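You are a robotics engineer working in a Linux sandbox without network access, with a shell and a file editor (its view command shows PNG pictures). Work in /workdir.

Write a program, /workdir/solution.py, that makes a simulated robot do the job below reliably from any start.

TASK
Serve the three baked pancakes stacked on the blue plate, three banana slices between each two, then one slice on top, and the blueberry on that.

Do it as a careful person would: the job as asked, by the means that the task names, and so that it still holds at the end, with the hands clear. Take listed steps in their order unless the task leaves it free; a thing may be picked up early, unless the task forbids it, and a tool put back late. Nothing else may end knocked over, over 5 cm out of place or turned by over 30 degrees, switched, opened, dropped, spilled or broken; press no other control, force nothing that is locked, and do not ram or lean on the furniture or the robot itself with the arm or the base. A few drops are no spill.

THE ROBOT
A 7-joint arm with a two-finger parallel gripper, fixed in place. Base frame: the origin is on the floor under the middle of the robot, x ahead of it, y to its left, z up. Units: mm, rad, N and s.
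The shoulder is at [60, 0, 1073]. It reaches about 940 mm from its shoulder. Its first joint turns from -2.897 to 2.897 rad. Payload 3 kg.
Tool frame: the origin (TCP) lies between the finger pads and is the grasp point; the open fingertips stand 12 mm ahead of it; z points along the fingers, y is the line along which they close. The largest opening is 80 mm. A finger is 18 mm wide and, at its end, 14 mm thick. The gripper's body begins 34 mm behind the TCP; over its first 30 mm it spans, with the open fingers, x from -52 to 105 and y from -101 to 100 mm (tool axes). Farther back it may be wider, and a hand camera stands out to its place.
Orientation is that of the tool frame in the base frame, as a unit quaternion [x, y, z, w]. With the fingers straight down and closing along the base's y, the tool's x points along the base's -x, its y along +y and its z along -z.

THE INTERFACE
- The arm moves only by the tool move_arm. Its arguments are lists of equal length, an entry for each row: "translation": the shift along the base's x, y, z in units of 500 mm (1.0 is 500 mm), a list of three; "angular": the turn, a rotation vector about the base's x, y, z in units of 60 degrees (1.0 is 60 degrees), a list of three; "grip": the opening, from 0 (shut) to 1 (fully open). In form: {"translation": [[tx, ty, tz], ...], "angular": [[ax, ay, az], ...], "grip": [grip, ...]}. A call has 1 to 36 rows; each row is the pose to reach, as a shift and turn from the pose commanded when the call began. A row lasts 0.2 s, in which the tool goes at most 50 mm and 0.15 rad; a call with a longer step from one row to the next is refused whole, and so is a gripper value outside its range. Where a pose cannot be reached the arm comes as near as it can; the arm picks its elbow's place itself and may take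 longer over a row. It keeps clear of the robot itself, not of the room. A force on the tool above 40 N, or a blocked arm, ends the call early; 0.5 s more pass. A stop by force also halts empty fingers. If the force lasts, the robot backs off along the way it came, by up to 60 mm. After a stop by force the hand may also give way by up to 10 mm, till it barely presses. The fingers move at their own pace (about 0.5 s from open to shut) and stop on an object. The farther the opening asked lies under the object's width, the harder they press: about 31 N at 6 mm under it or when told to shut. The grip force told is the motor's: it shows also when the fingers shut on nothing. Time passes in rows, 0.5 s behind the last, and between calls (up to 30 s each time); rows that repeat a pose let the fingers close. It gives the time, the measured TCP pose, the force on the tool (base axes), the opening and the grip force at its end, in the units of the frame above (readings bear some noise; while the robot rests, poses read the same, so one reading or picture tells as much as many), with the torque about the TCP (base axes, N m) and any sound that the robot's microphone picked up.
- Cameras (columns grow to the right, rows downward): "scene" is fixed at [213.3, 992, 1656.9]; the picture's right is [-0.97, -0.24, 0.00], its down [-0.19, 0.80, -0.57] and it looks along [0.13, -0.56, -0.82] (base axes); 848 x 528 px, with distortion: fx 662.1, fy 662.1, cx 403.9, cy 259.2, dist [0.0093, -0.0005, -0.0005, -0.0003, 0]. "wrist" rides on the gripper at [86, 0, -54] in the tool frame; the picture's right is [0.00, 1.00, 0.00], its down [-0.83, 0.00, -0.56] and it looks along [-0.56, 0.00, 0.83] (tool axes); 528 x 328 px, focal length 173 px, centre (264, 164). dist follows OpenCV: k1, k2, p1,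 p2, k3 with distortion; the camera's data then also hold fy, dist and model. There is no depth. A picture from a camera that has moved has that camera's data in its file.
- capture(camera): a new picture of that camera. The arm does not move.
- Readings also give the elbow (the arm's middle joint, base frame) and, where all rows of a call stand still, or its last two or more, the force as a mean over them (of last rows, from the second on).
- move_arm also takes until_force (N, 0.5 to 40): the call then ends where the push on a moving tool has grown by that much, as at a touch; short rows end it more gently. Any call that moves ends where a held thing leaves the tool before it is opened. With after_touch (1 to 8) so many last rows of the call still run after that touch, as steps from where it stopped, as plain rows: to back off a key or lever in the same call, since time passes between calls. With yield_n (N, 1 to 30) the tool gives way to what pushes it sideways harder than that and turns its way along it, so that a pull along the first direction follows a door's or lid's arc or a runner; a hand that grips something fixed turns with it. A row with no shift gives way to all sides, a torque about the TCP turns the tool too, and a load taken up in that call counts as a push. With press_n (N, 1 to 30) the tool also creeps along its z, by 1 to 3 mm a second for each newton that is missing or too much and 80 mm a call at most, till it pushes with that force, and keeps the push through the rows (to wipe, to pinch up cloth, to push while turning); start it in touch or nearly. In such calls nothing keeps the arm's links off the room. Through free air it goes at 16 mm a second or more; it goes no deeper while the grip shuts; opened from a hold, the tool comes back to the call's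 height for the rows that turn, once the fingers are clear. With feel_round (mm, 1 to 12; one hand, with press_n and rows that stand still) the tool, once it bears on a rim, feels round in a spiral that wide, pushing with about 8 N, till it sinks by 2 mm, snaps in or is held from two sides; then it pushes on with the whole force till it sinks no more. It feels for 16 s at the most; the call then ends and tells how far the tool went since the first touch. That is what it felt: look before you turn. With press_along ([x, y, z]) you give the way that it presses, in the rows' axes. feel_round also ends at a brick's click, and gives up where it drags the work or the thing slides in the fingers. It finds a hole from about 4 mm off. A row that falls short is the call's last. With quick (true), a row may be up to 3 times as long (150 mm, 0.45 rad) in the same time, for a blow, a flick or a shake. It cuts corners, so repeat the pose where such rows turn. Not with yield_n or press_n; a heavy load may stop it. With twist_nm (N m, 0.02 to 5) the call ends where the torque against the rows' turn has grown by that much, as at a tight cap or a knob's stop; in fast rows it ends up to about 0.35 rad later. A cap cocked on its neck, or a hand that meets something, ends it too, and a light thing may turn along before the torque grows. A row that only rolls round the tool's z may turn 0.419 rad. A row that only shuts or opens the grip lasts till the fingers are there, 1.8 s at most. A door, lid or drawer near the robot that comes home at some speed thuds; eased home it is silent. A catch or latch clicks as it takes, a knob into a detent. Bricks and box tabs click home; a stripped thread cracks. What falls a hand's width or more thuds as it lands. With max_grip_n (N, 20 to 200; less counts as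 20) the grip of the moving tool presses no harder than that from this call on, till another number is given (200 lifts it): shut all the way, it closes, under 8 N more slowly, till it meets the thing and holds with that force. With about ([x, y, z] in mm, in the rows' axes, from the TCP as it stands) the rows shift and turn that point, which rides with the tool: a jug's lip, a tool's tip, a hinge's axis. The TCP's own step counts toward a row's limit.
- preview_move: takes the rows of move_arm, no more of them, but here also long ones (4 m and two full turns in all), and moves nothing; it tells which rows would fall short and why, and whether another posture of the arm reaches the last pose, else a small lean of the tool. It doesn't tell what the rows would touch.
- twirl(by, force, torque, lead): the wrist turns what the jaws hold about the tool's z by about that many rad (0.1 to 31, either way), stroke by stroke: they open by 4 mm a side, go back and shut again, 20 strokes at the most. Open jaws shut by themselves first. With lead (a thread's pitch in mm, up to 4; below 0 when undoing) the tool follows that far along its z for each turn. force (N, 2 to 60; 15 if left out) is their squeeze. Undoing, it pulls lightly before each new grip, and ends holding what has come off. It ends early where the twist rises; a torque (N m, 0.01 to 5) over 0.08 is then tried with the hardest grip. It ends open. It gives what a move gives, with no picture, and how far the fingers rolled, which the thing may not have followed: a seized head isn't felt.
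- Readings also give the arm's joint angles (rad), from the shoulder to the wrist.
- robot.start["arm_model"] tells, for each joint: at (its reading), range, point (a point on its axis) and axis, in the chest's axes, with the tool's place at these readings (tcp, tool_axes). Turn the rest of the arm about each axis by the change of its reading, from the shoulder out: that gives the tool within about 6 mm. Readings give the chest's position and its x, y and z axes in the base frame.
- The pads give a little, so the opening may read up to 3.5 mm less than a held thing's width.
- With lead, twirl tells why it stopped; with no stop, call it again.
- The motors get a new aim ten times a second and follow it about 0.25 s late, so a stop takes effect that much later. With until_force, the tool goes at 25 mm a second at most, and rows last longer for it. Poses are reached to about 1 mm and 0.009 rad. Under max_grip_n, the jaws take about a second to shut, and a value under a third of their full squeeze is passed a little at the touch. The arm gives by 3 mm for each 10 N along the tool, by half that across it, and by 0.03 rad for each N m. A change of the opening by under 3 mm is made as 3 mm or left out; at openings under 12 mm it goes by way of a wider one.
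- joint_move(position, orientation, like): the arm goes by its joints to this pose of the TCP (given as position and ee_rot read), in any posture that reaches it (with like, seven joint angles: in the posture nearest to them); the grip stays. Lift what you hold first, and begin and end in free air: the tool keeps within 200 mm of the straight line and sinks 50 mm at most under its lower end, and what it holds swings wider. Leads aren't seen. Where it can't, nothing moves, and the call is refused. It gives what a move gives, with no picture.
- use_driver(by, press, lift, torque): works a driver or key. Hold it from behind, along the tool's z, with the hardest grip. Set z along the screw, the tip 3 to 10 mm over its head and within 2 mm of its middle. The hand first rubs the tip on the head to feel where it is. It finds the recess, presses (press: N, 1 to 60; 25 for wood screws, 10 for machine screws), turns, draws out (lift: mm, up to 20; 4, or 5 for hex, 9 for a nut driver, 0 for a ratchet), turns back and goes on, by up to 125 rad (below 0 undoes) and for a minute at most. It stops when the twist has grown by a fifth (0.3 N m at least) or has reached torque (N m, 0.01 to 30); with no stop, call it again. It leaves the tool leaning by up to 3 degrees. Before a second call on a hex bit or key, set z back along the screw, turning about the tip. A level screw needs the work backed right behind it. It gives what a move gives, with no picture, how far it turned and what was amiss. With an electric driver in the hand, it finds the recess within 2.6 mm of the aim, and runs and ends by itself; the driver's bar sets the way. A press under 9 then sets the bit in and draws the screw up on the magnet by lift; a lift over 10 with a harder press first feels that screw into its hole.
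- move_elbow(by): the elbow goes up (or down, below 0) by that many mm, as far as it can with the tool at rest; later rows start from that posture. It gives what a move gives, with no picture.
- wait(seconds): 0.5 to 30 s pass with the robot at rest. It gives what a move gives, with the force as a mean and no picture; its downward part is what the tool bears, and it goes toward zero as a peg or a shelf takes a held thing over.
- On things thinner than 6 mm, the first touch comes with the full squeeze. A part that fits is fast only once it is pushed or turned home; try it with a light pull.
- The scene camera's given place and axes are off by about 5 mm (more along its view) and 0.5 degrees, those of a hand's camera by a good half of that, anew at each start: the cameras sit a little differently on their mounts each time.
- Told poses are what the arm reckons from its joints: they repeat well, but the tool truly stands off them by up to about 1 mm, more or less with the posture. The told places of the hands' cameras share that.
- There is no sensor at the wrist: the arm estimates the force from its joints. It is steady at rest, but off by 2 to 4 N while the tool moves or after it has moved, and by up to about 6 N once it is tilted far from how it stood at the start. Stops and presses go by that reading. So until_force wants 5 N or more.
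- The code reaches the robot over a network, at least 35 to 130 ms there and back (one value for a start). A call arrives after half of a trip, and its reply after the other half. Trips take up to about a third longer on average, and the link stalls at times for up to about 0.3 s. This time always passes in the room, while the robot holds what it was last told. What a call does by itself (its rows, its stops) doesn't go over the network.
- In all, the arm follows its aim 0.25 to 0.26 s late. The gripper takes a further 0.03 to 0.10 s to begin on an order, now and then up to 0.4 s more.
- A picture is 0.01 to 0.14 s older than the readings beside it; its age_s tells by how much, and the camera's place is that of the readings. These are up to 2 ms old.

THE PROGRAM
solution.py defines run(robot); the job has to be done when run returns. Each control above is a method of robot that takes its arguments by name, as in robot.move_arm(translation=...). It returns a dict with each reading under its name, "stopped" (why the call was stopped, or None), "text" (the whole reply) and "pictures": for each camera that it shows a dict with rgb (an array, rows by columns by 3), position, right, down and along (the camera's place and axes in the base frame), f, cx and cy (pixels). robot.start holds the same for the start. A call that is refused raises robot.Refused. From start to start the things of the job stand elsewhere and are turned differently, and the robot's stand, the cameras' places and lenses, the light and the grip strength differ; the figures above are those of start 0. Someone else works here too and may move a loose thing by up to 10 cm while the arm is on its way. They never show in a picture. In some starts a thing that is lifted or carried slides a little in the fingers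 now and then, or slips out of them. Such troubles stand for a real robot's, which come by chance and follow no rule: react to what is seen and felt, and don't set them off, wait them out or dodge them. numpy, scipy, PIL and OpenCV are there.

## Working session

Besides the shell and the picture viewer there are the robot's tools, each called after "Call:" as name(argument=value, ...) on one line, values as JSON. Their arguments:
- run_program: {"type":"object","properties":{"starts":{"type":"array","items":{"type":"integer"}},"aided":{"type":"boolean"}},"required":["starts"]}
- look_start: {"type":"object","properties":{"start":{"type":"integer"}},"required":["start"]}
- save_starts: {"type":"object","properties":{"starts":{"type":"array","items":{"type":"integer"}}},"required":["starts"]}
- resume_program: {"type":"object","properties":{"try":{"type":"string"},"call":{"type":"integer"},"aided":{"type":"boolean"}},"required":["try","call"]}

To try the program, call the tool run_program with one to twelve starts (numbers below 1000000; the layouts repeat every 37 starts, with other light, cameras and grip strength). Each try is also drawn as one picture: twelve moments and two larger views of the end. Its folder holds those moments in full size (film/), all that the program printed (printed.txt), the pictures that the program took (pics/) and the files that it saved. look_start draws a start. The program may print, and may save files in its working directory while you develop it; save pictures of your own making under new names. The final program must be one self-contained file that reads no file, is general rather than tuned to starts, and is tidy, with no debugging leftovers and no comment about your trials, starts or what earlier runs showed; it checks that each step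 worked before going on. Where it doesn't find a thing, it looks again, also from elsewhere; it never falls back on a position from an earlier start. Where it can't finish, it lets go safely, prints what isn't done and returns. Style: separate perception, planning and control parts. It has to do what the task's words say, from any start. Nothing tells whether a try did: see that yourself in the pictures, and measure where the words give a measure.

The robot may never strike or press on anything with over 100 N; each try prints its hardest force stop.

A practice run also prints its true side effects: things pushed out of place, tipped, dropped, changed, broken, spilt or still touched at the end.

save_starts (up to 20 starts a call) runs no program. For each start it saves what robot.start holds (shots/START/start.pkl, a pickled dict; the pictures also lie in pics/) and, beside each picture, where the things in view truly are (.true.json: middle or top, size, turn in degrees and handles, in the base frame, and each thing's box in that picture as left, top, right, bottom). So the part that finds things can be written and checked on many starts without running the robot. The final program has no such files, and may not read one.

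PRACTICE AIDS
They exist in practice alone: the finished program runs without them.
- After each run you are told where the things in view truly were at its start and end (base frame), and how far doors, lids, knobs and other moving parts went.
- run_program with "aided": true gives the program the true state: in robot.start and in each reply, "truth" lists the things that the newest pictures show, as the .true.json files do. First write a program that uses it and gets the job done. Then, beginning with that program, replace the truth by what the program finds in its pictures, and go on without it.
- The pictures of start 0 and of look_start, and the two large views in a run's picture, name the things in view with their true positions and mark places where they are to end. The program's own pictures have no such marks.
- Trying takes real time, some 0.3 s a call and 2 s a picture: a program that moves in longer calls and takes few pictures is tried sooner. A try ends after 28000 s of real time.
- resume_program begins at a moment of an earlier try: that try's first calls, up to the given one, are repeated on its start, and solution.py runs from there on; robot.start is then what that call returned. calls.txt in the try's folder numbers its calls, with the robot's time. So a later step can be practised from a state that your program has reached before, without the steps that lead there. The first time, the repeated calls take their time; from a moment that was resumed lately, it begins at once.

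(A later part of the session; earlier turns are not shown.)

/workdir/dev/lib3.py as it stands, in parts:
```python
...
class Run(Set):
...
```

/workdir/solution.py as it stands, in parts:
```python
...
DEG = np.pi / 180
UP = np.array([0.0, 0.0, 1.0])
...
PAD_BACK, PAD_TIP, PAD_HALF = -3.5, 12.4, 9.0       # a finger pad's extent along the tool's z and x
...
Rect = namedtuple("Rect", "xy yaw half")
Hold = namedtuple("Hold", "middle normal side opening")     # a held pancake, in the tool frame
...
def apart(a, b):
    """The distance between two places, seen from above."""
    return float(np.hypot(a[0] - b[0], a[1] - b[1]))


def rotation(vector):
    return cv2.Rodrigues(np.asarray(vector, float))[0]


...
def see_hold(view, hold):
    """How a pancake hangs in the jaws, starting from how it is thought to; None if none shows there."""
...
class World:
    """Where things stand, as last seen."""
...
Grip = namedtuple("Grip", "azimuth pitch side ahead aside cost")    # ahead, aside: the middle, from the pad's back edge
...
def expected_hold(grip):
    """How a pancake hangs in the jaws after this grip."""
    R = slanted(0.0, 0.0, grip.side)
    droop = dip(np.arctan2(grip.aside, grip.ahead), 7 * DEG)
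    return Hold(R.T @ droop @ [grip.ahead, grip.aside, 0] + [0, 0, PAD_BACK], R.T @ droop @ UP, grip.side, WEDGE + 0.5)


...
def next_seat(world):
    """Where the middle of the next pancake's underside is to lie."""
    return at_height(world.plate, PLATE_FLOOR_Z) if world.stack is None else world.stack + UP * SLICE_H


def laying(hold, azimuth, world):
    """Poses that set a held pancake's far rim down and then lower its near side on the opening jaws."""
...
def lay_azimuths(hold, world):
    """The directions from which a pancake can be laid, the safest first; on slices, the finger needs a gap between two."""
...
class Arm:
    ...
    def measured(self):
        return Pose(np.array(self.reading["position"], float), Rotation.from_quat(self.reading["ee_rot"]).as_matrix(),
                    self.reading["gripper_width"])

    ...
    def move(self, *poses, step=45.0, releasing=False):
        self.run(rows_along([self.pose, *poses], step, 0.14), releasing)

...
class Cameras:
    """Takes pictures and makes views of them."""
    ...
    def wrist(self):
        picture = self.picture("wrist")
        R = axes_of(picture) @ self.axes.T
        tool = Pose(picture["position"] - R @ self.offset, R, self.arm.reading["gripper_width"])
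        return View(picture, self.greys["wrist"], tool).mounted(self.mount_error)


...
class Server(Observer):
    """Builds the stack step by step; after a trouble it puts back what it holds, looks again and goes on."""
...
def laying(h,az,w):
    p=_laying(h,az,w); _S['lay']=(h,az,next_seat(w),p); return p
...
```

```bash
cd /workdir && cat src/e_job.py
```

```text
# ======================================================================================
# The job
# ======================================================================================

PANCAKES = 3
MOST_TROUBLES = 14
WORK_AREA, WORK_REACH = np.array([400.0, 450.0, TABLE_Z]), 620.0
LOOKOUTS = [at_height(SHOULDER + 620 * heading(turn * DEG), TABLE_Z) for turn in (50, 15, 85)]
FRUIT_OPENINGS = {"slice": (42.0, 30.0), "berry": (30.0, 15.0)}     # round the piece, and holding it


class Observer:
    """Looks at the table and keeps the world up to date."""

    def __init__(self, arm):
        self.arm, self.cameras, self.world = arm, Cameras(arm), World()
        self.served = 0

    def look_down(self, target, distance, behind=0.0, spin=None):
        spin = to_polar(self.arm.pose)[3] if spin is None else bearing(target) + spin
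        for pose in view_poses(target, distance, spin, behind)[:16]:
            legs = route(self.arm.pose, pose, self.world)
            if self.arm.reaches(sum(legs, [])):
                self.arm.travel(legs)
                return self.cameras.wrist()
        raise Trouble("the camera can't be brought over the place")

    def wide_views(self):
        """Views of the whole table: from the fixed camera, then also from the hand at several places."""
        yield self.cameras.scene()
        for lookout in LOOKOUTS:
            yield self.look_down(lookout, 340, 60)
            yield self.cameras.scene()

    def roughly(self, name, spot):
        """What spot(view) gives in the first view of the whole table that shows the thing."""
        for view in self.wide_views():
            found = spot(view)
            if found:
                return found
        raise Trouble(f"no {name} found")

    def rough_plate(self):
        return self.roughly("plate", lambda view: candidates(view, PLATE, WORK_AREA + UP * PLATE.height, WORK_REACH))[0]

    def expect(self, kind, middle, tolerance, view=None):
        """The middle of a thing as the wrist camera sees it now; it has to be about where it is thought to be."""
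        sighting = sight(view or self.cameras.wrist(), kind, middle, max(tolerance + 1, 5))
        if not convincing(sighting, 0.15 if kind is PLATE else 0.35) or apart(sighting.middle, middle) > tolerance:
            raise Trouble(f"the {kind.name} is not where it was expected")
        return sighting.middle

    def off_stack(self, place):
        return self.world.stack is None or apart(place, self.world.stack) > PANCAKE_R + 10

    def survey(self):
        """Finds the plate and the fruit, and from the fruit how the wrist camera sits on its mount."""
        self.world.plate = self.rough_plate()
        self.world.board = self.roughly("board", lambda view: find_board(view, WORK_AREA, WORK_REACH))
        around = at_height(self.world.board.xy, BOARD_Z + SLICE_H)
        views = [self.look_down(around, 170, 50, spin * DEG) for spin in (130, 240, 340)]
        error = mount_error(views, [find(view, SLICE, around, 170) for view in views])
        if error is None:
            raise Trouble("the views of the slices don't agree")
        self.cameras.mount_error = error
        self.note_fruit(self.look_down(around, 200, 50), around)

    def note_fruit(self, view, around, reach=190):
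        """Takes the loose fruit within reach of a place to be what this view shows there."""
        world = self.world
        if world.board is None or outside(world.board, around) < 0:
            world.board = find_board(view, around) or world.board
        slices, berries = ([middle for middle in find_loose(view, kind, around, reach, world.ground) if self.off_stack(middle)]
                           for kind in (SLICE, BERRY))
        world.slices = slices + [top for top in world.slices if apart(top, around) > reach - 20
                                 and all(apart(top, other) > SLICE_R for other in slices)]
        if berries or (world.berry is not None and apart(world.berry, around) < reach - 20 and self.off_stack(world.berry)):
            world.berry = berries[0] if berries else None

    def search_fruit(self, kind):
        """Looks all over the table for a loose piece of fruit."""
        def known():
            return self.world.slices if kind is SLICE else self.world.berry is not None

        self.look_for_fruit(at_height(self.world.board.xy, BOARD_Z) if self.world.board else WORK_AREA)
        for view in self.wide_views():
            for place in candidates(view, kind, at_height(WORK_AREA, TABLE_Z + kind.height), WORK_REACH, 0.4)[:4]:
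                if not known() and self.off_stack(place) and apart(place, SHOULDER) < 900:
                    self.look_for_fruit(place)
            if known():
                return
        raise Trouble(f"no {kind.name} found")

    def look_for_fruit(self, around):
        self.note_fruit(self.look_down(at_height(around, BOARD_Z), 220, 50), around)

    def look_at_rack(self):
        """Finds the rack and the pancakes that are still on it."""
        world = self.world

        def unserved(places):
            return [place for place in places if apart(place, world.plate) > PLATE_R]

        def anywhere(view):
            return unserved(candidates(view, PANCAKE, at_height(WORK_AREA, RACK_Z + RIM_R), WORK_REACH))

        for spin in (None, 330 * DEG, 150 * DEG, 240 * DEG):
            world.pancakes = world.pancakes or self.roughly("pancake", anywhere)
            around = np.mean(world.pancakes + ([at_height(world.rack.xy, RACK_Z)] if world.rack else []), axis=0)
            around = at_height(around, RACK_Z + RIM_R)
            view = self.look_down(around, 220, 30, spin)
            world.pancakes = unserved(find(view, PANCAKE, around, 260))
            rack = find_rack(view, around)
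            world.rack = rack or world.rack
            if rack and len(world.pancakes) >= PANCAKES - self.served:
                if all(outside(rack, middle) < 0 and apart(middle, around) < 150 for middle in world.pancakes):
                    return
        if not world.rack or not world.pancakes:
            raise Trouble("the rack with the pancakes was not found")

    def move_plate(self, middle):
        """Takes note that the plate stands here, with all that is on it."""
        world = self.world
        shift = middle - world.plate
        world.plate, world.layer = middle, [top + shift for top in world.layer]
        world.stack = None if world.stack is None else world.stack + shift

    def look_at_plate(self):
        """A view from straight over the plate."""
        world = self.world
        for _ in range(4):
            top = next_seat(world)
            view = self.look_down(top, 165)
            plates = find(view, PLATE, world.plate, 130)
            self.move_plate(plates[0] if plates else self.rough_plate())
            if plates and apart(next_seat(world), top) < 20:
                return view
        raise Trouble("the plate was not found")

    def look_at_stack(self):
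        """Sees where the top pancake lies, and the fruit on and beside it."""
        world, view = self.world, self.look_at_plate()
        if self.served:
            middles = find(view, PANCAKE, world.stack - UP * RIM_R, 45, share=0.45)
            if not middles:
                raise Trouble("the top pancake doesn't lie flat on the stack")
            world.stack = middles[0] + UP * RIM_R
            world.layer = find(view, SLICE, world.stack + UP * SLICE_H, PANCAKE_R)
            self.note_fruit(view, world.plate, PLATE_R + 20)
        return view


class Server(Observer):
    """Builds the stack step by step; after a trouble it puts back what it holds, looks again and goes on."""

    def __init__(self, robot):
        super().__init__(Arm(robot))
        self.seats = None           # for the slices on the top pancake, counted from its middle
        self.back_out = None        # how to get the hand empty and into free air from where it is
        self.lost_at = None         # where a piece of fruit was missed or lost
        self.crowned = False

    def go(self, goal, load=None, **pace):
        self.arm.travel(route(self.arm.pose, goal, self.world, load), **pace)

    def carry(self, goal, load, check, **pace):
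        """Goes to the goal with a load; the check looks at the load on arrival, and whenever it seems to have slipped."""
        for _ in range(8):
            try:
                self.go(goal, load, **pace)
                return check(self.cameras.wrist())
            except Slipped:
                check(self.cameras.wrist())
        raise Trouble("the load keeps slipping")

    # ---- pancakes

    def next_pancake(self):
        """The pancake that is hardest to get, as the hand has most room while the plate is bare, and the ways to get it."""
        options = [(middle, grips(middle, self.world)) for middle in self.world.pancakes]
        options = [option for option in options if option[1]]
        if not options:
            raise Trouble("no pancake is within reach of a finger")
        return max(options, key=lambda option: option[1][0].cost)

    def reachable_grip(self, middle, ways):
        tried = []
        for grip in ways:
            if grip.azimuth not in tried and len(tried) < 8:
                tried.append(grip.azimuth)
                front, under, lifting = scoop(middle, grip)
                if self.arm.reaches(sum(route(self.arm.pose, shifted(front, UP * 60), self.world), []) + [front, under, lifting[-1]]):
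                    return grip
        return ways[0]

    def reach_under(self, middle, grip):
        """Slides a finger under a pancake's overhang and draws it out for a deep hold; gives where it is then, and the grip."""
        arm, world = self.arm, self.world
        front, under, _ = scoop(middle, grip)
        self.go(shifted(front, UP * 60))
        self.expect(PANCAKE, middle, 5)
        arm.move(front, step=25)
        self.expect(PANCAKE, middle, 4.5)
        self.back_out = lambda: arm.move(shifted(arm.pose, front.p - under.p), step=10)
        arm.move(under, step=10)
        before = self.expect(PANCAKE, middle, 4.5)
        for _ in range(3):
            way = draw_way(middle, grip, world.rack)
            if np.linalg.norm(way) > 2.5:
                start = arm.pose
                arm.travel([[shifted(start, by)] for by in (UP * DRAW_LIFT, UP * DRAW_LIFT + way, way)], step=4)
                after = self.expect(PANCAKE, before + way / 2, np.linalg.norm(way) / 2 + 5)
                world.pancakes = world.without(middle).pancakes + [middle + after - before]
                middle, before = world.pancakes[-1], after
            deeper = grips(middle, world, [grip.azimuth], to_draw=False)
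            if not deeper:
                break
            grip = deeper[0]
            arm.move(scoop(middle, grip).under, step=6)
            if shortfall(grip) < 1.5 or (shortfall(grip) < 4 and np.linalg.norm(draw_way(middle, grip, world.rack)) <= 2.5):
                return middle, grip
            before = self.expect(PANCAKE, middle, 5)
        raise Trouble("the finger doesn't get far enough under the pancake")

    def take_pancake(self, middle, grip):
        """Tips a pancake up on the finger under it, shuts the jaws round it and lifts it; gives the hold."""
        arm = self.arm
        front, under, lifting = scoop(middle, grip)
        rising = lifting + [lifting[-1]._replace(opening=opening) for opening in np.linspace(OPEN, 18, 15)]

        def let_down():
            arm.run(rising[::-1], releasing=True)
            arm.move(front, step=10)

        def put_back():
            self.go(shifted(wedged, UP * 35), held_points(hold), step=30, turn=0.1)
            arm.move(wedged, step=8, releasing=True)
            let_down()

        arm.run(rising, releasing=True)
        self.back_out = let_down
        hold = see_hold(self.cameras.wrist(), expected_hold(grip))
        if hold is None or hold.middle[2] > 40:
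            raise Trouble("the pancake doesn't lie deep enough between the jaws")
        arm.close_to(WEDGE)
        wedged, hold = arm.pose, hold._replace(opening=arm.pose.opening)
        self.back_out, self.world = put_back, self.world.without(middle)
        arm.move(shifted(wedged, UP * 35), step=10, releasing=True)
        return self.check_hold(self.cameras.wrist(), hold)

    def check_hold(self, view, hold):
        hold = see_hold(view, hold)
        if hold is None:
            self.back_out = None
            raise Trouble("the pancake is not in the jaws")
        return hold

    def follow_plate(self, view):
        """Whether the plate has been moved; if so, takes note of where it is now."""
        try:
            self.expect(PLATE, self.world.plate, 4, view)
            return False
        except Trouble:
            for other in (view, self.cameras.scene()):
                for guess in candidates(other, PLATE, self.world.plate, 130, 0.35):
                    sighting = sight(view, PLATE, guess, 20)
                    if convincing(sighting, 0.2):
                        self.move_plate(sighting.middle)
                        return True
            raise

    def lay_pancake(self, hold):
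        arm = self.arm
        for _ in range(4):
            azimuths = lay_azimuths(hold, self.world)
            if not azimuths:
                raise Trouble("the hand has no room to lay the pancake down")
            for height, pace in ((60, 30), (0, 15)):
                plan = laying(hold, azimuths[0], self.world)
                view, hold = self.carry(shifted(plan.above, UP * height), held_points(hold),
                                        lambda view: (view, self.check_hold(view, hold)), step=pace, turn=0.1)
                if self.follow_plate(view) or laying(hold, azimuths[0], self.world) is None:
                    break
            else:
                break
        else:
            raise Trouble("the plate doesn't stay in its place")
        plan = laying(hold, azimuths[0], self.world)
        arm.move(plan.above, step=10, releasing=True)
        arm.move(plan.touch, step=5, releasing=True)
        self.back_out = lambda: arm.move(*plan.leaving, step=10, releasing=True)
        self.world.stack, self.world.layer = next_seat(self.world) + UP * PANCAKE_H, []
        self.served, self.seats = self.served + 1, None
        arm.run(plan.lowering, releasing=True)
        arm.run(plan.leaving[:-1], releasing=True)
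        self.back_out = None
        arm.move(plan.leaving[-1], step=25, releasing=True)

    def serve_pancake(self):
        self.look_at_rack()
        middle, ways = self.next_pancake()
        self.lay_pancake(self.take_pancake(*self.reach_under(middle, self.reachable_grip(middle, ways))))

    # ---- fruit

    def move_fruit(self, kind, middle, seat):
        """Takes a piece of fruit and sets it down with its underside on the seat."""
        arm, rest = self.arm, self.world.without(middle)
        wide, shut = FRUIT_OPENINGS[kind.name]
        self.lost_at = middle
        grip = fruit_grip(middle - UP * kind.height, seat, wide, rest)
        if grip is None:
            raise Trouble(f"the hand has no room at the {kind.name}")
        lean, take_spin, put_spin = grip
        self.go(shifted(fruit_pose(middle - UP * kind.height, lean, take_spin, wide), UP * 60))
        middle = self.expect(kind, middle, 6)
        take = fruit_pose(middle - UP * kind.height, lean, take_spin, wide)
        arm.move(shifted(take, UP * 22), step=25)
        self.expect(kind, middle, 3.5)
        arm.move(take, step=10)
        self.expect(kind, middle, 3.5)
        arm.close_to(shut)
        held = take.R.T @ (middle - take.p)
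        load = held + ring(8) * kind.radius + [0, 0, kind.height]

        def set_down(pose):
            arm.move(shifted(pose, UP * 0.5)._replace(opening=arm.pose.opening), step=8, releasing=True)
            self.back_out = None
            arm.open_to(wide - 2)
            arm.move(shifted(arm.pose, UP * 30), step=20, releasing=True)

        def put_back():
            self.go(shifted(take, UP * 25)._replace(opening=arm.pose.opening), load)
            set_down(take)

        def check(view):
            if not any(shows_at(view, kind, placed(held, view.tool) - UP * sunk) for sunk in (1, 6)):
                self.back_out, self.lost_at = None, view.tool.p
                raise Trouble(f"the {kind.name} is not in the jaws")
            return view

        self.back_out, self.world = put_back, rest
        self.carry(shifted(arm.pose, UP * 25), load, check, step=15)
        put = fruit_pose(seat, lean, put_spin, arm.pose.opening)
        self.expect(PLATE, self.world.plate, 4, self.carry(shifted(put, UP * 25), load, check, step=40))
        set_down(put)
        self.lost_at = None

    def free_seats(self):
        """The seats on the top pancake that still want a slice, and the slices on it that are on no seat."""
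        world = self.world
        if self.seats is None and self.served == PANCAKES:
            self.seats = [np.zeros(3)]
        elif self.seats is None:
            self.seats = slice_seats(expected_hold(self.next_grip()), world)
        seats = [world.stack + offset for offset in self.seats]
        return ([seat for seat in seats if all(apart(seat, top) > 7 for top in world.layer)],
                [top for top in world.layer if all(apart(seat, top) > 7 for seat in seats)])

    def next_grip(self):
        """How the next pancake is likely to be gripped."""
        try:
            return self.next_pancake()[1][0]._replace(ahead=36.0, aside=0.0)
        except Trouble:
            return Grip(0.0, 0.0, -1, 36.0, 0.0, 0.0)

    def serve_slice(self):
        seats, strays = self.free_seats()
        if strays:
            top, seat = min(product(strays, seats), key=lambda pair: apart(*pair))
        else:
            if not self.world.slices:
                self.search_fruit(SLICE)
            top, seat = min(self.world.slices, key=lambda top: apart(top, self.world.plate)), seats[0]
        self.move_fruit(SLICE, top, seat)

    def serve_berry(self):
        if self.world.berry is None:
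            self.search_fruit(BERRY)
        self.move_fruit(BERRY, self.world.berry, self.world.layer[0])
        self.world.berry = self.world.layer[0] + UP * BERRY.height

    def look_at_stack(self):
        view = super().look_at_stack()
        world = self.world
        if self.served == PANCAKES:
            berries = find(view, BERRY, world.stack + UP * (SLICE_H + BERRY.height), PANCAKE_R)
            if berries and not world.layer:
                sighting = sight(view, SLICE, at_height(berries[0], world.stack[2] + SLICE_H))
                world.layer = [sighting.middle] if convincing(sighting) else []
            self.crowned = bool(berries and world.layer and apart(berries[0], world.layer[0]) < 7)
            if berries:
                world.berry = berries[0] if self.crowned else find(view, BERRY, berries[0] - UP * SLICE_H, 15)[0]
            elif world.berry is not None and not self.off_stack(world.berry):
                world.berry = None

    # ---- the whole

    def next_step(self):
        """What is to be done next; None when all is done."""
        if self.served and self.free_seats()[0]:
            return self.serve_slice
        if self.served < PANCAKES:
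            return self.serve_pancake
        return None if self.crowned else self.serve_berry

    def free_hand(self):
        """Puts back what the hand holds and lifts it clear."""
        back_out, self.back_out = self.back_out, None
        try:
            if back_out:
                back_out()
            self.arm.move(shifted(self.arm.pose, UP * 45), step=20, releasing=True)
        except (Trouble, self.arm.robot.Refused) as trouble:
            print(f"While backing out: {trouble}.")

    def work(self):
        """Whether the stack is complete at the end."""
        troubles, surveyed = 0, False
        while troubles < MOST_TROUBLES:
            try:
                if not surveyed:
                    self.survey()
                    surveyed = True
                if self.lost_at is not None:
                    place, self.lost_at = self.lost_at, None
                    self.look_for_fruit(place)
                self.look_at_stack()
                step = self.next_step()
                if step is None:
                    return True
                step()
            except (Trouble, self.arm.robot.Refused) as trouble:
                troubles += 1
                print(f"At {self.arm.reading['time_s']:.0f} s: {trouble}. Looking again.")
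                self.free_hand()
        return False


def run(robot):
    server = Server(robot)
    if server.work():
        print("Done: three pancakes, three slices between each two, and a slice and the berry on top.")
    else:
        print(f"Not done: {server.served} of {PANCAKES} pancakes are on the plate, "
              f"with {len(server.world.layer)} slices on the top one and no berry on them.")
```

```bash
cd /workdir; ls runs | tail -20; cat dev/spy.py; cat dev/lib3.py; cat dev/mk.sh; cat dev/ed.py
```

```text
021_start0
022_start0
023_start0
024_start0
025_start0
026_start0
027_start0
028_start11
028_start12
028_start26
028_start9
029_start11
029_start17
029_start26
029_start9
030_start42
030_start53
030_start57
030_start9
x

import pickle as _pk
np.set_printoptions(precision=1,suppress=True,linewidth=170)
_LOG=[]; _S={}
def _truth(name): return [t for t in _S.get('T',[]) if t['name']==name]
def _near(name,p):
    L=_truth(name)
    if not L: return np.full(3,np.nan),None
    t=min(L,key=lambda t:np.linalg.norm(np.array(t['centre'])-p)); return np.array(t['centre'],float),t.get('tilt')
def _picture(self,camera):
    import sys
    o=self.arm.robot.capture(camera=camera); T=o.get('truth',[]); _S['T']=T if isinstance(T,list) else T['things']
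    f=sys._getframe(2); names=[]
    while f and len(names)<4: names.append(f.f_code.co_name); f=f.f_back
    s=_S['server']
    _LOG.append(dict(tag='/'.join(names),cam=camera,truth=_S['T'],pose=tuple(self.arm.measured()),q=self.arm.reading['joint angles'],t=self.arm.reading['time_s'],err=self.mount_error,served=s.served,
        world={k:(tuple(v) if isinstance(v,Rect) else v) for k,v in vars(s.world).items()}))
    _pk.dump(_LOG,open('log.pkl','wb'))
    return o['pictures'][camera]
Cameras.picture=_picture
_init=Server.__init__
def _init2(self,robot): _S['server']=self; _init(self,robot)
Server.__init__=_init2
_reach=Arm.reaches
def _reach2(self,poses):
    picks=np.unique(np.linspace(0,len(poses)-1,36).round().astype(int))
    try: r=self.robot.preview_move(**self.arguments([poses[k] for k in picks]))
    except self.robot.Refused as e: _note('refused',e); return False
    if 'would fall short' in r: _note('short',len(picks),str(r['would fall short'])[:260])
    return 'would fall short' not in r
Arm.reaches=_reach2
def _note(*a):
    print(*a,file=open('notes.txt','a'))
_take=Server.take_pancake
def _take2(self,m,g):
    _note('t%d'%self.arm.reading['time_s'],'grip p%.0f D%.0f a%.0f/%.0f gap%.1f'%(g.pitch/DEG,wrap(g.azimuth-bearing(m))/DEG,g.ahead,g.aside,finger_gap(m,g,self.world.rack,False)),'err',m-_near('baked pancake',m)[0])
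    h=_take(self,m,g); p=self.arm.measured(); _note('   held',h.middle,'true',p.R.T@(_near('baked pancake',p.p+p.R@h.middle)[0]-p.p),'w',p.opening); return h
Server.take_pancake=_take2
_laying=laying
def laying(h,az,w):
    p=_laying(h,az,w); _S['lay']=(h,az,next_seat(w),p); return p
_stack=Server.look_at_stack
def _stack2(self):
    _stack(self)
    if self.served>_S.get('served',0):
        _S['served']=self.served; h,az,seat,p=_S['lay']; c,t=_near('baked pancake',seat+UP*6); Rz=rotation(-UP*az)
        _note('   LAID',self.served,'D%.0f pitch %.0f'%(wrap(az-bearing(seat))/DEG,np.arcsin(-p.touch.R[2,2])/DEG),'hold',h.middle,'seen',Rz@(self.world.stack-UP*12-seat),'true',Rz@(c-UP*6-seat),t)
Server.look_at_stack=_stack2
_survey=Server.survey
def _survey2(self):
    _survey(self); e=self.cameras.mount_error; w=self.world
    _note('mount',e[:3],e[3:]/DEG,'slices',len(w.slices),'berry',w.berry is not None,'err',np.mean([s-_near('banana slice',s)[0] for s in w.slices],0)[:2])
Server.survey=_survey2
import sys; sys.path.insert(0,'/workdir/dev')
from lib2 import *
exec(src('a_base.py','b_see.py','c_plan.py','d_arm.py','e_job.py'))
RUNS=['027_start0','028_start12','029_start11','029_start17','029_start26']
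def things(l,name): return [np.array(t['centre'],float) for t in l['truth'] if t['name']==name]
class Set:
    def __init__(s,r):
        s.name=r; s.D=load_run(r); run=os.path.dirname(s.D[0][1]['file'])
        s.grey={c:grey_of(dict(rgb=cv2.imread(f'{run}/000_{c}.png')[:,:,::-1])) for c in('wrist','scene')}; s.err=np.zeros(6)
    def view(s,l,d):
        if l['cam']=='scene': return View(d,s.grey['scene'])
        A=np.column_stack([[0,1,0],[-.829,0,-.5592],[-.5592,0,.829]]); R=axes_of(d)@A.T
        v=View(d,s.grey['wrist'],Pose(np.array(d['position'])-R@[86.3,0,-54.1],R,l['pose'][2])).mounted(s.err); v.rgb=d['rgb']; return v
    def tagged(s,*tags): return [(l,s.view(l,d)) for l,d in s.D if l['tag'] in tags]
    def calibrate(s):
        for it in range(2):
            V=s.tagged('board'); T=[at_height(c,787) for c in things(V[0][0],'banana slice')]; G=[[] for _ in T]
            for k,(l,v) in enumerate(V):
                for m in find(v,SLICE,np.mean(T,0),170):
                    j=np.argmin([apart(m,t) for t in T])
                    if apart(m,T[j])<12: G[j].append((k,m))
                    else: print('false',m)
            s.err=mount_error([v for l,v in V],[g for g in G if len(g)>1])
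            s.res=np.array([m-t for g,t in zip(G,T) for k,m in g])
        return s
def true_cal(S):
    V=S.tagged('board'); T=[at_height(c,787) for c in things(V[0][0],'banana slice')]; obs=[]
    for k,(l,v) in enumerate(V):
        for m in find(v,SLICE,np.mean(T,0),170):
            j=np.argmin([apart(m,t) for t in T]); obs.append((k,j,v.project(m)))
    c=lambda x:np.r_[np.ravel([(V[k][1].project(T[j]+[x[6],x[7],0],V[k][1].remounted(x[:6]))-p) for k,j,p in obs])/.6,x[3:6]/.005]
    o=least_squares(c,np.zeros(8),x_scale=[1,1,1,.005,.005,.005,1,1]); S.err=o.x[:6]; S.off=np.r_[o.x[6:],0]; return S
def true_rack(S):
    for l,d in S.D:
        P=things(l,'baked pancake')
        if len(P)==3:
            a=azimuth_of(P[1]-P[0]); return Rect((np.mean(P,0)-rotation(UP*a)@[62/3,-98/3,0])[:2],a,RACK_HALF)
class Run(Set):
    "runs of the real program with the spy"
    def view(s,l,d):
        s.err=l['err'] if s.force is None else s.force; return super().view(l,d)
    force=None
    def grep(s,*words,t0=0,t1=1e9): return [(l,s.view(l,d)) for l,d in s.D if any(w in l['tag'] for w in words) and t0<=l['t']<=t1]
def world_of(l):
    w=dict(l['world'])
    for k in('rack','board'): w[k]=w[k] and Rect(*w[k])
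    return World(**w)
def draw(v,kind,middle,im=None,col=(255,0,0)):
    im=v.rgb.copy() if im is None else im
    for x,y in v.project(outline(v,kind.shape+middle)[0])[::2]: cv2.circle(im,(int(round(x)),int(round(y))),0,col)
    return im
#!/bin/sh
cd /workdir; cat src/a_base.py src/b_see.py src/c_plan.py src/d_arm.py src/e_job.py "$@" > solution.py; python -m pyflakes solution.py 2>/dev/null || python -c "import ast;ast.parse(open('/workdir/solution.py').read())"
class Ed:
    def __init__(s,f): s.f='/workdir/src/'+f; s.c=open(s.f).read()
    def __enter__(s): return s
    def __exit__(s,t,*a):
        if t is None: open(s.f,'w').write(s.c)
    def sub(s,a,b):
        assert s.c.count(a)>=1,a
        s.c=s.c.replace(a,b)
    def cut(s,a,b,new=''):
        i=s.c.index(a); j=s.c.index(b,i) if b else len(s.c); s.c=s.c[:i]+new+s.c[j:]
```

```bash
cd /workdir && cat dev/lib2.py; ls runs/030*; nproc; free -g
```

```text
import pickle,glob,json,os,sys,numpy as np
np.set_printoptions(precision=1,suppress=True,linewidth=170)
def src(*names):
    return ''.join(open('/workdir/src/'+n).read() for n in names)
import cv2
def load_run(run):
    "list of (log entry, picture dict)"
    run=glob.glob(f'/workdir/runs/{run}')[0] if not run.startswith('/') else run
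    L=pickle.load(open(run+'/log.pkl','rb')); F=sorted(glob.glob(run+'/pics/*.png'))[2:]
    out=[]
    for l,f in zip(L,F):
        d=json.load(open(f[:-4]+'.json')); d['rgb']=cv2.imread(f)[:,:,::-1].copy(); d['file']=f
        assert l['cam'] in f
        out.append((l,d))
    return out
def sheet(ims,cols,name='a'):
    H=max(i.shape[0] for i in ims);W=max(i.shape[1] for i in ims)
    ims=[cv2.copyMakeBorder(np.ascontiguousarray(i),0,H-i.shape[0],0,W-i.shape[1],0) for i in ims]
    while len(ims)%cols: ims.append(ims[0]*0)
    cv2.imwrite(f'/workdir/dev/{name}.png',np.vstack([np.hstack(ims[k:k+cols]) for k in range(0,len(ims),cols)])[:,:,::-1])
runs/030_start42:
calls.txt
film
film.png
log.pkl
notes.txt
pics
printed.txt
solution.py

runs/030_start53:
calls.txt
film
film.png
log.pkl
notes.txt
pics
printed.txt
solution.py

runs/030_start57:
calls.txt
film
film.png
log.pkl
notes.txt
pics
printed.txt
solution.py

runs/030_start9:
calls.txt
film
film.png
log.pkl
notes.txt
pics
printed.txt
solution.py
2
               total        used        free      shared  buff/cache   available
Mem:               3           0           3           0           0           3
Swap:              0           0           0
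```

```bash
cd /workdir && for r in runs/030*; do echo == $r; cat $r/notes.txt | cut -c1-220 | head -30; cat $r/printed.txt | head -20; done; for r in runs/029*; do echo == $r; cat $r/printed.txt | cut -c1-200 | head -40; done
```

```text
== runs/030_start42
mount [-1.7  1.2  4.7] [-0.1 -0.  -0. ] slices 7 berry True err [0.2 0.3]
t46 grip p39 D71 a34/0 gap8.5 err [ 0.5 -0.5  0. ]
   held [-0.5 -2.7 31.6] true [-0.5 -3.  32.9] w 13.0
   LAID 1 D100 pitch 44 hold [-0.6 -2.2 31.5] seen [-4.4  0.3  0. ] true [-4.3  1.   0. ] 0
t162 grip p21 D-46 a34/9 gap5.5 err [1.2 0.2 0. ]
   held [-11.5   1.8  30.7] true [-9.6  2.2 29.9] w 13.0
   LAID 2 D-62 pitch 36 hold [-11.6   1.8  30.7] seen [-26.8  -9.1   0. ] true [ -0.5  -0.7 -27. ] 0
t311 grip p21 D-41 a34/0 gap4.7 err [ 1.   0.1 -0. ]
   held [-2.4  2.3 32.4] true [-0.3  2.7 31.4] w 13.2
At 212 s: the slice is not where it was expected. Looking again.
At 221 s: the slice is not where it was expected. Looking again.
At 228 s: the slice is not where it was expected. Looking again.
At 334 s: the top pancake doesn't lie flat on the stack. Looking again.
At 337 s: the top pancake doesn't lie flat on the stack. Looking again.
At 339 s: the top pancake doesn't lie flat on the stack. Looking again.
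At 342 s: the top pancake doesn't lie flat on the stack. Looking again.
At 344 s: the top pancake doesn't lie flat on the stack. Looking again.
At 347 s: the top pancake doesn't lie flat on the stack. Looking again.
At 349 s: the top pancake doesn't lie flat on the stack. Looking again.
At 352 s: the top pancake doesn't lie flat on the stack. Looking again.
At 354 s: the top pancake doesn't lie flat on the stack. Looking again.
At 357 s: the top pancake doesn't lie flat on the stack. Looking again.
At 359 s: the top pancake doesn't lie flat on the stack. Looking again.
Not done: 3 of 3 pancakes are on the plate, with 0 slices on the top one and no berry on them.
== runs/030_start53
mount [2.5 2.1 2.9] [ 0.5 -0.3 -0. ] slices 7 berry True err [ 1.5 -1. ]
t161 grip p39 D51 a34/0 gap8.2 err [ 2.8 -0.  -0. ]
   held [-0.2 -1.5 34.4] true [ 0.9 -1.2 34.6] w 12.6
   LAID 1 D110 pitch 44 hold [-0.3 -1.5 34.5] seen [-0.8  3.6 -0. ] true [-1.4  1.8  0. ] 0
At 10 s: the views of the slices don't agree. Looking again.
At 25 s: the views of the slices don't agree. Looking again.
At 40 s: the views of the slices don't agree. Looking again.
At 55 s: the views of the slices don't agree. Looking again.
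At 70 s: the views of the slices don't agree. Looking again.
At 86 s: the views of the slices don't agree. Looking again.
At 100 s: the views of the slices don't agree. Looking again.
At 116 s: the views of the slices don't agree. Looking again.
At 212 s: the slice is not where it was expected. Looking again.
At 223 s: the slice is not where it was expected. Looking again.
At 234 s: the slice is not where it was expected. Looking again.
At 245 s: the slice is not where it was expected. Looking again.
At 256 s: the slice is not where it was expected. Looking again.
At 267 s: the slice is not where it was expected. Looking again.
Not done: 1 of 3 pancakes are on the plate, with 1 slices on the top one and no berry on them.
== runs/030_start57
mount [-2.1  2.2  2.3] [ 0.4 -0.1 -0. ] slices 7 berry True err [ 2.  -0.8]
t43 grip p39 D51 a34/0 gap7.7 err [ 0.9 -0.5 -0. ]
   held [-0.7 -3.3 38.2] true [ 0.9 -1.4 37.6] w 13.2
   LAID 1 D90 pitch 44 hold [-0.6 -3.5 38.2] seen [-1.6  1.7 -0. ] true [-0.7  1.6  0. ] 0
At 100 s: the slice is not where it was expected. Looking again.
At 111 s: the slice is not where it was expected. Looking again.
At 122 s: the slice is not where it was expected. Looking again.
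At 133 s: the slice is not where it was expected. Looking again.
At 144 s: the slice is not where it was expected. Looking again.
At 157 s: the slice is not where it was expected. Looking again.
At 168 s: the slice is not where it was expected. Looking again.
At 179 s: the slice is not where it was expected. Looking again.
At 190 s: the slice is not where it was expected. Looking again.
At 202 s: the slice is not where it was expected. Looking again.
At 214 s: the slice is not where it was expected. Looking again.
At 225 s: the slice is not where it was expected. Looking again.
At 237 s: the slice is not where it was expected. Looking again.
At 248 s: the slice is not where it was expected. Looking again.
Not done: 1 of 3 pancakes are on the plate, with 1 slices on the top one and no berry on them.
== runs/030_start9
mount [0.5 2.5 2.7] [ 0.5 -0.3 -0. ] slices 7 berry True err [1.9 0.3]
short 25 row 19, 20, 21, 22, 23, 24, 25 (row 19: joint 7 at its end (1 is at the shoulder); short by 5.0 mm and 1.361 rad; another posture of the arm reaches the last pose)
short 25 row 19, 20, 21, 22, 23, 24, 25 (row 19: joint 7 at its end (1 is at the shoulder); short by 5.0 mm and 1.431 rad; another posture of the arm reaches the last pose)
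short 25 row 19, 20, 21, 22, 23, 24, 25 (row 19: joint 7 at its end (1 is at the shoulder); short by 5.0 mm and 1.309 rad; another posture of the arm reaches the last pose)
short 25 row 18, 19, 20, 21, 22, 23, 24, 25 (row 18: joint 7 at its end (1 is at the shoulder); short by 4.0 mm and 1.431 rad; another posture of the arm reaches the last pose)
short 25 row 18, 19, 20, 21, 22, 23, 24, 25 (row 18: joint 7 at its end (1 is at the shoulder); short by 4.0 mm and 1.379 rad; another posture of the arm reaches the last pose)
short 25 row 18, 19, 20, 21, 22, 23, 24, 25 (row 18: joint 7 at its end (1 is at the shoulder); short by 4.0 mm and 1.309 rad; another posture of the arm reaches the last pose)
t49 grip p39 D36 a36/0 gap4.7 err [2.5 0.8 0. ]
   held [ 0.4 -4.  42.9] true [ 2.5 -4.3 42.2] w 13.4
   LAID 1 D80 pitch 42 hold [ 0.  -4.5 43.3] seen [-0.4  1.6  0. ] true [0.4 1.8 0. ] 0
t337 grip p21 D-35 a34/0 gap4.9 err [1.5 0.9 0. ]
   held [-1.6  2.8 31.4] true [ 0.1  2.5 31.1] w 13.3
At 89 s: the slice is not where it was expected. Looking again.
At 100 s: the slice is not where it was expected. Looking again.
At 110 s: the slice is not where it was expected. Looking again.
At 121 s: the slice is not where it was expected. Looking again.
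At 131 s: the slice is not where it was expected. Looking again.
At 142 s: the slice is not where it was expected. Looking again.
At 152 s: the slice is not where it was expected. Looking again.
At 163 s: the slice is not where it was expected. Looking again.
At 174 s: the slice is not where it was expected. Looking again.
At 187 s: the slice is not where it was expected. Looking again.
At 238 s: the plate is not where it was expected. Looking again.
At 262 s: the plate is not where it was expected. Looking again.
At 286 s: the plate is not where it was expected. Looking again.
At 350 s: the plate is not where it was expected. Looking again.
Not done: 1 of 3 pancakes are on the plate, with 3 slices on the top one and no berry on them.
== runs/029_start11
grip p21 D40 a36/30 False
  drawn [-11.3  -6.    0. ] p23 a40/9 gap 4.8
  drawn [0. 0. 0.] p23 a40/9 gap 4.8
  drawn [0. 0. 0.] p23 a40/9 gap 4.8
  held [ 8.7 -3.1 37.9] tilt 29 w 13.5 gf 1.1
LAID D110 pitch 42-56 low [ 0.9  0.4 12. ] 7 end [0. 0. 0.] 0 plate [0. 0. 0.]
grip p21 D-40 a40/21 True
  drawn [-7.8 -3.3  0. ] p21 a40/9 gap 4.9
  held [-10.4   3.   36.4] tilt 27 w 13.5 gf 0.3
LAID D-100 pitch 34-56 low [-1.4 -0.2  6. ] 0 end [-1.4 -0.2  0. ] 0 plate [0. 0. 0.]
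grip p21 D-40 a41/18 True
  drawn [-8.2 -2.1  0. ] p21 a38/6 gap 4.4
  held [-5.6  2.5 36.3] tilt 25 w 12.7 gf 0.7
LAID D-100 pitch 24-56 low [-0.8  0.6  6. ] 0 end [-0.8  0.6  0. ] 0 plate [0. 0. 0.]
banana lean 0 (30.2, 1.5) slips 1 inhand [-0.4  0.3  7.9] end [-1.   0.   0.5] 0
bluebe lean 0 (16.7, 5.6) slips 0 inhand [0.8 0.9 7.2] end [0. 1. 0.] 0
== runs/029_start17
grip p33 D75 a41/15 True
  drawn [-12.4  -1.6   0. ] p29 a38/-6 gap 4.8
  held [-6.8 -2.  35.6] tilt 32 w 12.5 gf 0.5
LAID D90 pitch 43-56 low [ 2.1 -0.9 12. ] 8 end [ 2.1 -0.9  0. ] 0 plate [0. 0. 0.]
grip p35 D25 a40/-9 True
  drawn [-10.   -0.3   0. ] p33 a38/0 gap 5.6
  held [ 0.2 -4.2 36.8] tilt 39 w 13.5 gf 0.4
LAID D80 pitch 33-56 low [-2.  -0.9  6. ] 0 end [-2.  -0.9  0. ] 0 plate [0. 0. 0.]
grip p35 D-25 a40/9 True
  drawn [-10.   0.   0.] p33 a38/0 gap 7.2
  held [ 0.5  1.9 36.8] tilt 36 w 12.5 gf 0.9
LAID D-80 pitch 24-56 low [0.9 0.5 6. ] 0 end [0.9 0.5 0. ] 0 plate [0. 0. 0.]
== runs/029_start26
grip p35 D50 a41/18 False
  drawn [-11.7  -3.4   0. ] p39 a38/6 gap 5.1
  held [ 3.6 -3.  38.6] tilt 43 w 12.7 gf 0.4
LAID D70 pitch 42-56 low [ 0.  0. 12.] 7 end [0. 0. 0.] 0 plate [0. 0. 0.]
grip p31 D-25 a40/9 True
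  drawn [-9.4 -0.4  0. ] p29 a38/0 gap 6.3
  held [-0.4  1.7 35.8] tilt 33 w 12.7 gf 0.1
LAID D-70 pitch 35-56 low [-3.3  1.5  8. ] 2 end [-3.3  1.5  0. ] 0 plate [0. 0. 0.]
grip p21 D-40 a42/15 True
  drawn [-10.   -0.8   0. ] p21 a38/6 gap 5.6
  held [-6.3  2.2 35.5] tilt 25 w 13.0 gf 1.1
LAID D-70 pitch 24-56 low [-1.3  1.8  9. ] 4 end [-2.3  1.7  0. ] 0 plate [0. 0. 0.]
== runs/029_start9
grip p39 D40 a44/9 False
  drawn [-13.9  -0.6   0. ] p39 a38/-6 gap 5.1
TROUBLE pancake lost [('position', [388.5, 810.5, 911.2]), ('joint angles', [0.578, 1.391, 1.063, 1.047, -0.457, 0.483, 0.698])]
```

```bash
cd /workdir && awk '{ if ($0 ~ /1[6-9][0-9]\.[0-9] ?s|20[0-9]\.[0-9] ?s/) print }' runs/030_start42/calls.txt | cut -c1-150 | head -50; head -3 runs/030_start42/calls.txt | cut -c1-200; python - <<'E'
import pickle
L=pickle.load(open('/workdir/runs/030_start42/log.pkl','rb'))
for i,l in enumerate(L):
    if 160<l['t']<200: print(i,l['t'],l['tag'])
E
```

```text
110 161.6 s move_arm
111 161.7 s capture
112 162.8 s move_arm
113 167.1 s move_arm
114 167.2 s capture
115 168.0 s move_arm
116 169.6 s move_arm
117 169.7 s capture
118 172.8 s move_arm
119 172.8 s capture
120 174.8 s move_arm
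121 174.9 s capture
122 175.8 s move_arm
123 177.4 s move_arm
124 180.0 s move_arm
125 181.4 s move_arm
126 182.6 s move_arm
127 182.7 s preview_move
128 184.9 s move_arm
129 185.0 s capture
130 193.3 s move_arm
131 193.4 s capture
132 194.4 s move_arm
133 194.6 s capture
134 195.8 s move_arm
135 195.9 s capture
136 196.7 s move_arm
137 198.3 s move_arm
138 198.4 s capture
139 201.6 s move_arm
140 201.7 s capture
141 203.2 s move_arm
142 204.2 s move_arm
143 205.2 s move_arm
144 205.3 s preview_move
145 207.7 s move_arm
146 207.8 s capture
1 0.1 s capture
2 0.3 s capture
3 0.5 s preview_move
40 161.6 expect/reach_under/serve_pancake/work
41 167.1 take_pancake/_take2/serve_pancake/work
42 169.6 take_pancake/_take2/serve_pancake/work
43 172.8 carry/lay_pancake/serve_pancake/work
44 174.8 carry/lay_pancake/serve_pancake/work
45 184.9 look_down/look_at_plate/look_at_stack/look_at_stack
46 193.3 expect/move_fruit/serve_slice/work
47 194.4 expect/move_fruit/serve_slice/work
48 195.8 expect/move_fruit/serve_slice/work
49 198.3 carry/move_fruit/serve_slice/work
```

```bash
cd /workdir && cat > dev/res.py <<'E'
"""python dev/res.py RUN INDEX EXP.py : builds solution.py for resume_program with the state of log entry INDEX restored"""
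import sys,pickle,base64,subprocess
sys.path.insert(0,'/workdir/dev')
from lib3 import *
run,idx,exp=sys.argv[1],int(sys.argv[2]),sys.argv[3]
S=Run(run); l,d=S.D[idx]
w0=json.load(open(os.path.dirname(d['file'])+'/000_wrist.json'))
def plain(o):
    if isinstance(o,np.ndarray): return ('A',o.tolist())
    if isinstance(o,dict): return {k:plain(v) for k,v in o.items()}
    if isinstance(o,(list,tuple)): return type(o)(plain(v) for v in o) if type(o) in(list,tuple) else tuple(plain(v) for v in o)
    if isinstance(o,np.generic): return o.item()
    return o
st=plain(dict(world=l['world'],err=l['err'],served=l['served'],grey=S.grey))
code=f'''
np.set_printoptions(precision=1,suppress=True,linewidth=170)
def _un(o):
    if isinstance(o,tuple) and len(o)==2 and isinstance(o[0],str) and o[0]=='A': return np.array(o[1])
    if isinstance(o,dict): return {{k:_un(v) for k,v in o.items()}}
    if isinstance(o,(list,tuple)): return type(o)(_un(v) for v in o)
    return o
_ST=_un({st!r})
def _cam(self,arm):
    self.arm=arm; self.greys=_ST['grey']; self.offset=np.array([86.3,0,-54.1]); self.axes=Rotation.from_matrix(np.column_stack([[0,1,0],[-.829,0,-.5592],[-.5592,0,.829]])).as_matrix(); self.mount_error=_ST['err']
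Cameras.__init__=_cam
def restored(robot):
    s=Server(robot); w=dict(_ST['world'])
    for k in('rack','board'): w[k]=w[k] and Rect(*w[k])
    s.world=World(**w); s.served=_ST['served']; return s
def truth(robot,cam='scene'):
    T=robot.capture(camera=cam).get('truth',[]); return T if isinstance(T,list) else T['things']
def nearest(T,name,p):
    L=[t for t in T if t['name']==name]
    return min(L,key=lambda t:np.linalg.norm(np.array(t['centre'])-p)) if L else None
'''
open('/workdir/dev/_res.py','w').write(code+open(exp).read())
subprocess.run(['sh','dev/mk.sh','dev/_res.py'])
E
cat > dev/e1.py <<'E'
def run(robot):
    s=restored(robot); arm=s.arm
    hold=see_hold(s.cameras.wrist(),Hold(np.array([-11.6,1.8,30.7]),expected_hold(Grip(0,0,-1,34,9,0)).normal,-1,13.0))
    az=lay_azimuths(hold,s.world)[0]; plan=laying(hold,az,s.world); seat=next_seat(s.world); Rz=rotation(-UP*az)
    print(hold.middle,'slices',[Rz@(t-seat) for t in s.world.layer])
    def show(tag):
        T=truth(robot,'wrist'); p=arm.measured(); t=nearest(T,'baked pancake',p.p+p.R@hold.middle); c=np.array(t['centre'])
        edge=p.p-p.R[:,1]*hold.side*p.opening/2+p.R[:,2]*PAD_BACK
        print(tag,'pitch %.0f w %.0f'%(np.arcsin(-p.R[2,2])/DEG,p.opening),'edge',Rz@(edge-seat),'cake',Rz@(c-seat-UP*6),t.get('tilt'),'d %.1f'%np.linalg.norm(c-edge))
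    arm.move(plan.above,step=10,releasing=True); show('above')
    arm.move(plan.touch,step=5,releasing=True); show('touch')
    for k,p in enumerate(plan.lowering+plan.leaving[:-1]): arm.run([p],releasing=True); show(k)
    print([Rz@(np.array(t['centre'])-seat) for t in truth(robot,'wrist') if t['name']=='banana slice' and apart(t['centre'],seat)<90])
E
python dev/res.py 030_start42 44 dev/e1.py
```

```text
(no output)
```

Call:
resume_program(try="030_start42", call=120, aided=true)

```text
start 42: the program ran to its end; ended at 192 s after 34 calls; force stops 0; side effects: baked is still touched; picture: runs/031_start42/film.png
truly, at the start (base frame, mm): baked pancake middle [69.0, 670.0, 821.0], turned -31.0 degrees; baked pancake middle [161.0, 614.0, 821.0], turned 39.0 degrees; baked pancake middle [232.0, 716.0, 821.0], turned 109.0 degrees; banana slice middle [558.0, 414.0, 779.0], turned -64.0 degrees; banana slice middle [587.0, 354.0, 779.0], turned -33.0 degrees; banana slice middle [616.0, 295.0, 779.0], turned -2.0 degrees; banana slice middle [621.0, 444.0, 779.0], turned 29.0 degrees; banana slice middle [650.0, 385.0, 779.0], turned 60.0 degrees; banana slice middle [679.0, 326.0, 779.0], turned 91.0 degrees; banana slice middle [725.0, 386.0, 779.0], turned 122.0 degrees; blueberry middle [695.0, 447.0, 778.0], turned -64.0 degrees; blue plate middle [329.0, 527.0, 770.0], turned -145.0 degrees; fruit board middle [650.0, 385.0, 766.0], turned -64.0 degrees
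truly, at the end (base frame, mm): baked pancake middle [69.0, 670.0, 821.0], turned -31.0 degrees; baked pancake middle [311.0, 522.0, 804.0], turned 6.0 degrees; baked pancake middle [333.0, 525.0, 772.0], turned 126.0 degrees; banana slice middle [365.0, 527.0, 786.0], turned -44.0 degrees; banana slice middle [321.0, 496.0, 786.0], turned -80.0 degrees; banana slice middle [616.0, 295.0, 779.0], turned -2.0 degrees; banana slice middle [318.0, 553.0, 786.0], turned 55.0 degrees; banana slice middle [650.0, 385.0, 779.0], turned 60.0 degrees; banana slice middle [679.0, 326.0, 779.0], turned 91.0 degrees; banana slice middle [725.0, 386.0, 779.0], turned 122.0 degrees; blueberry middle [695.0, 447.0, 778.0], turned -64.0 degrees; blue plate middle [329.0, 527.0, 770.0], turned -145.0 degrees; pancake rack middle [153.0, 705.0, 787.0], turned -31.0 degrees; fruit board middle [650.0, 385.0, 766.0], turned -64.0 degrees
[-11.1   2.3  31.6] slices [array([-12.8, -28.8,   0. ]), array([-14.7,  28.2,   0. ]), array([31.8,  0.3,  0. ])]
above pitch 36 w 13 edge [-33.2 -12.1  67.7] cake [-3.6 -1.6 45. ] 40 d 35.6
touch pitch 36 w 13 edge [-33.  -12.2  51.3] cake [-2.6 -1.6 29. ] 40 d 36.1
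0 pitch 37 w 22 edge [-39.3 -13.1  45.1] cake [-6.6 -2.5 25. ] 34 d 37.1
1 pitch 37 w 31 edge [-42.  -13.1  41.4] cake [-8.6 -2.5 23. ] 31 d 37.2
2 pitch 37 w 40 edge [-44.6 -12.5  36.8] cake [-9.6 -2.5 20. ] 27 d 38.0
3 pitch 38 w 49 edge [-45.9 -12.4  33.2] cake [-9.6 -2.5 18. ] 24 d 38.7
4 pitch 39 w 58 edge [-47.1 -12.3  29. ] cake [-9.6 -2.5 16. ] 21 d 39.4
5 pitch 42 w 67 edge [-49.  -12.1  24.3] cake [-9.6 -2.5 13. ] 17 d 40.9
6 pitch 45 w 76 edge [-50.4 -12.6  20.3] cake [-8.6 -2.5 11. ] 14 d 43.1
7 pitch 49 w 80 edge [-51.5 -11.9  15.9] cake [-8.6 -2.5  9. ] 11 d 43.9
8 pitch 52 w 80 edge [-51.7 -12.2  11.1] cake [-8.6 -2.5  6. ] 8 d 44.2
9 pitch 56 w 80 edge [-52.3 -12.1   7. ] cake [-8.6 -2.5  5. ] 6 d 44.9
10 pitch 56 w 80 edge [-57.8 -12.9   8.3] cake [-13.6  -2.4   5. ] 6 d 45.5
11 pitch 56 w 80 edge [-62.1 -13.   11. ] cake [-17.6  -3.3   6. ] 8 d 45.5
12 pitch 56 w 80 edge [-67.2 -13.8  12.5] cake [-21.6  -3.2   7. ] 9 d 46.8
13 pitch 56 w 80 edge [-72.2 -13.2  14.1] cake [-22.6  -4.2   5. ] 6 d 50.5
[array([31.5,  0.6, -7. ]), array([-13.2, -29.4,  -7. ]), array([-14.9,  27.7,  -7. ])]
```

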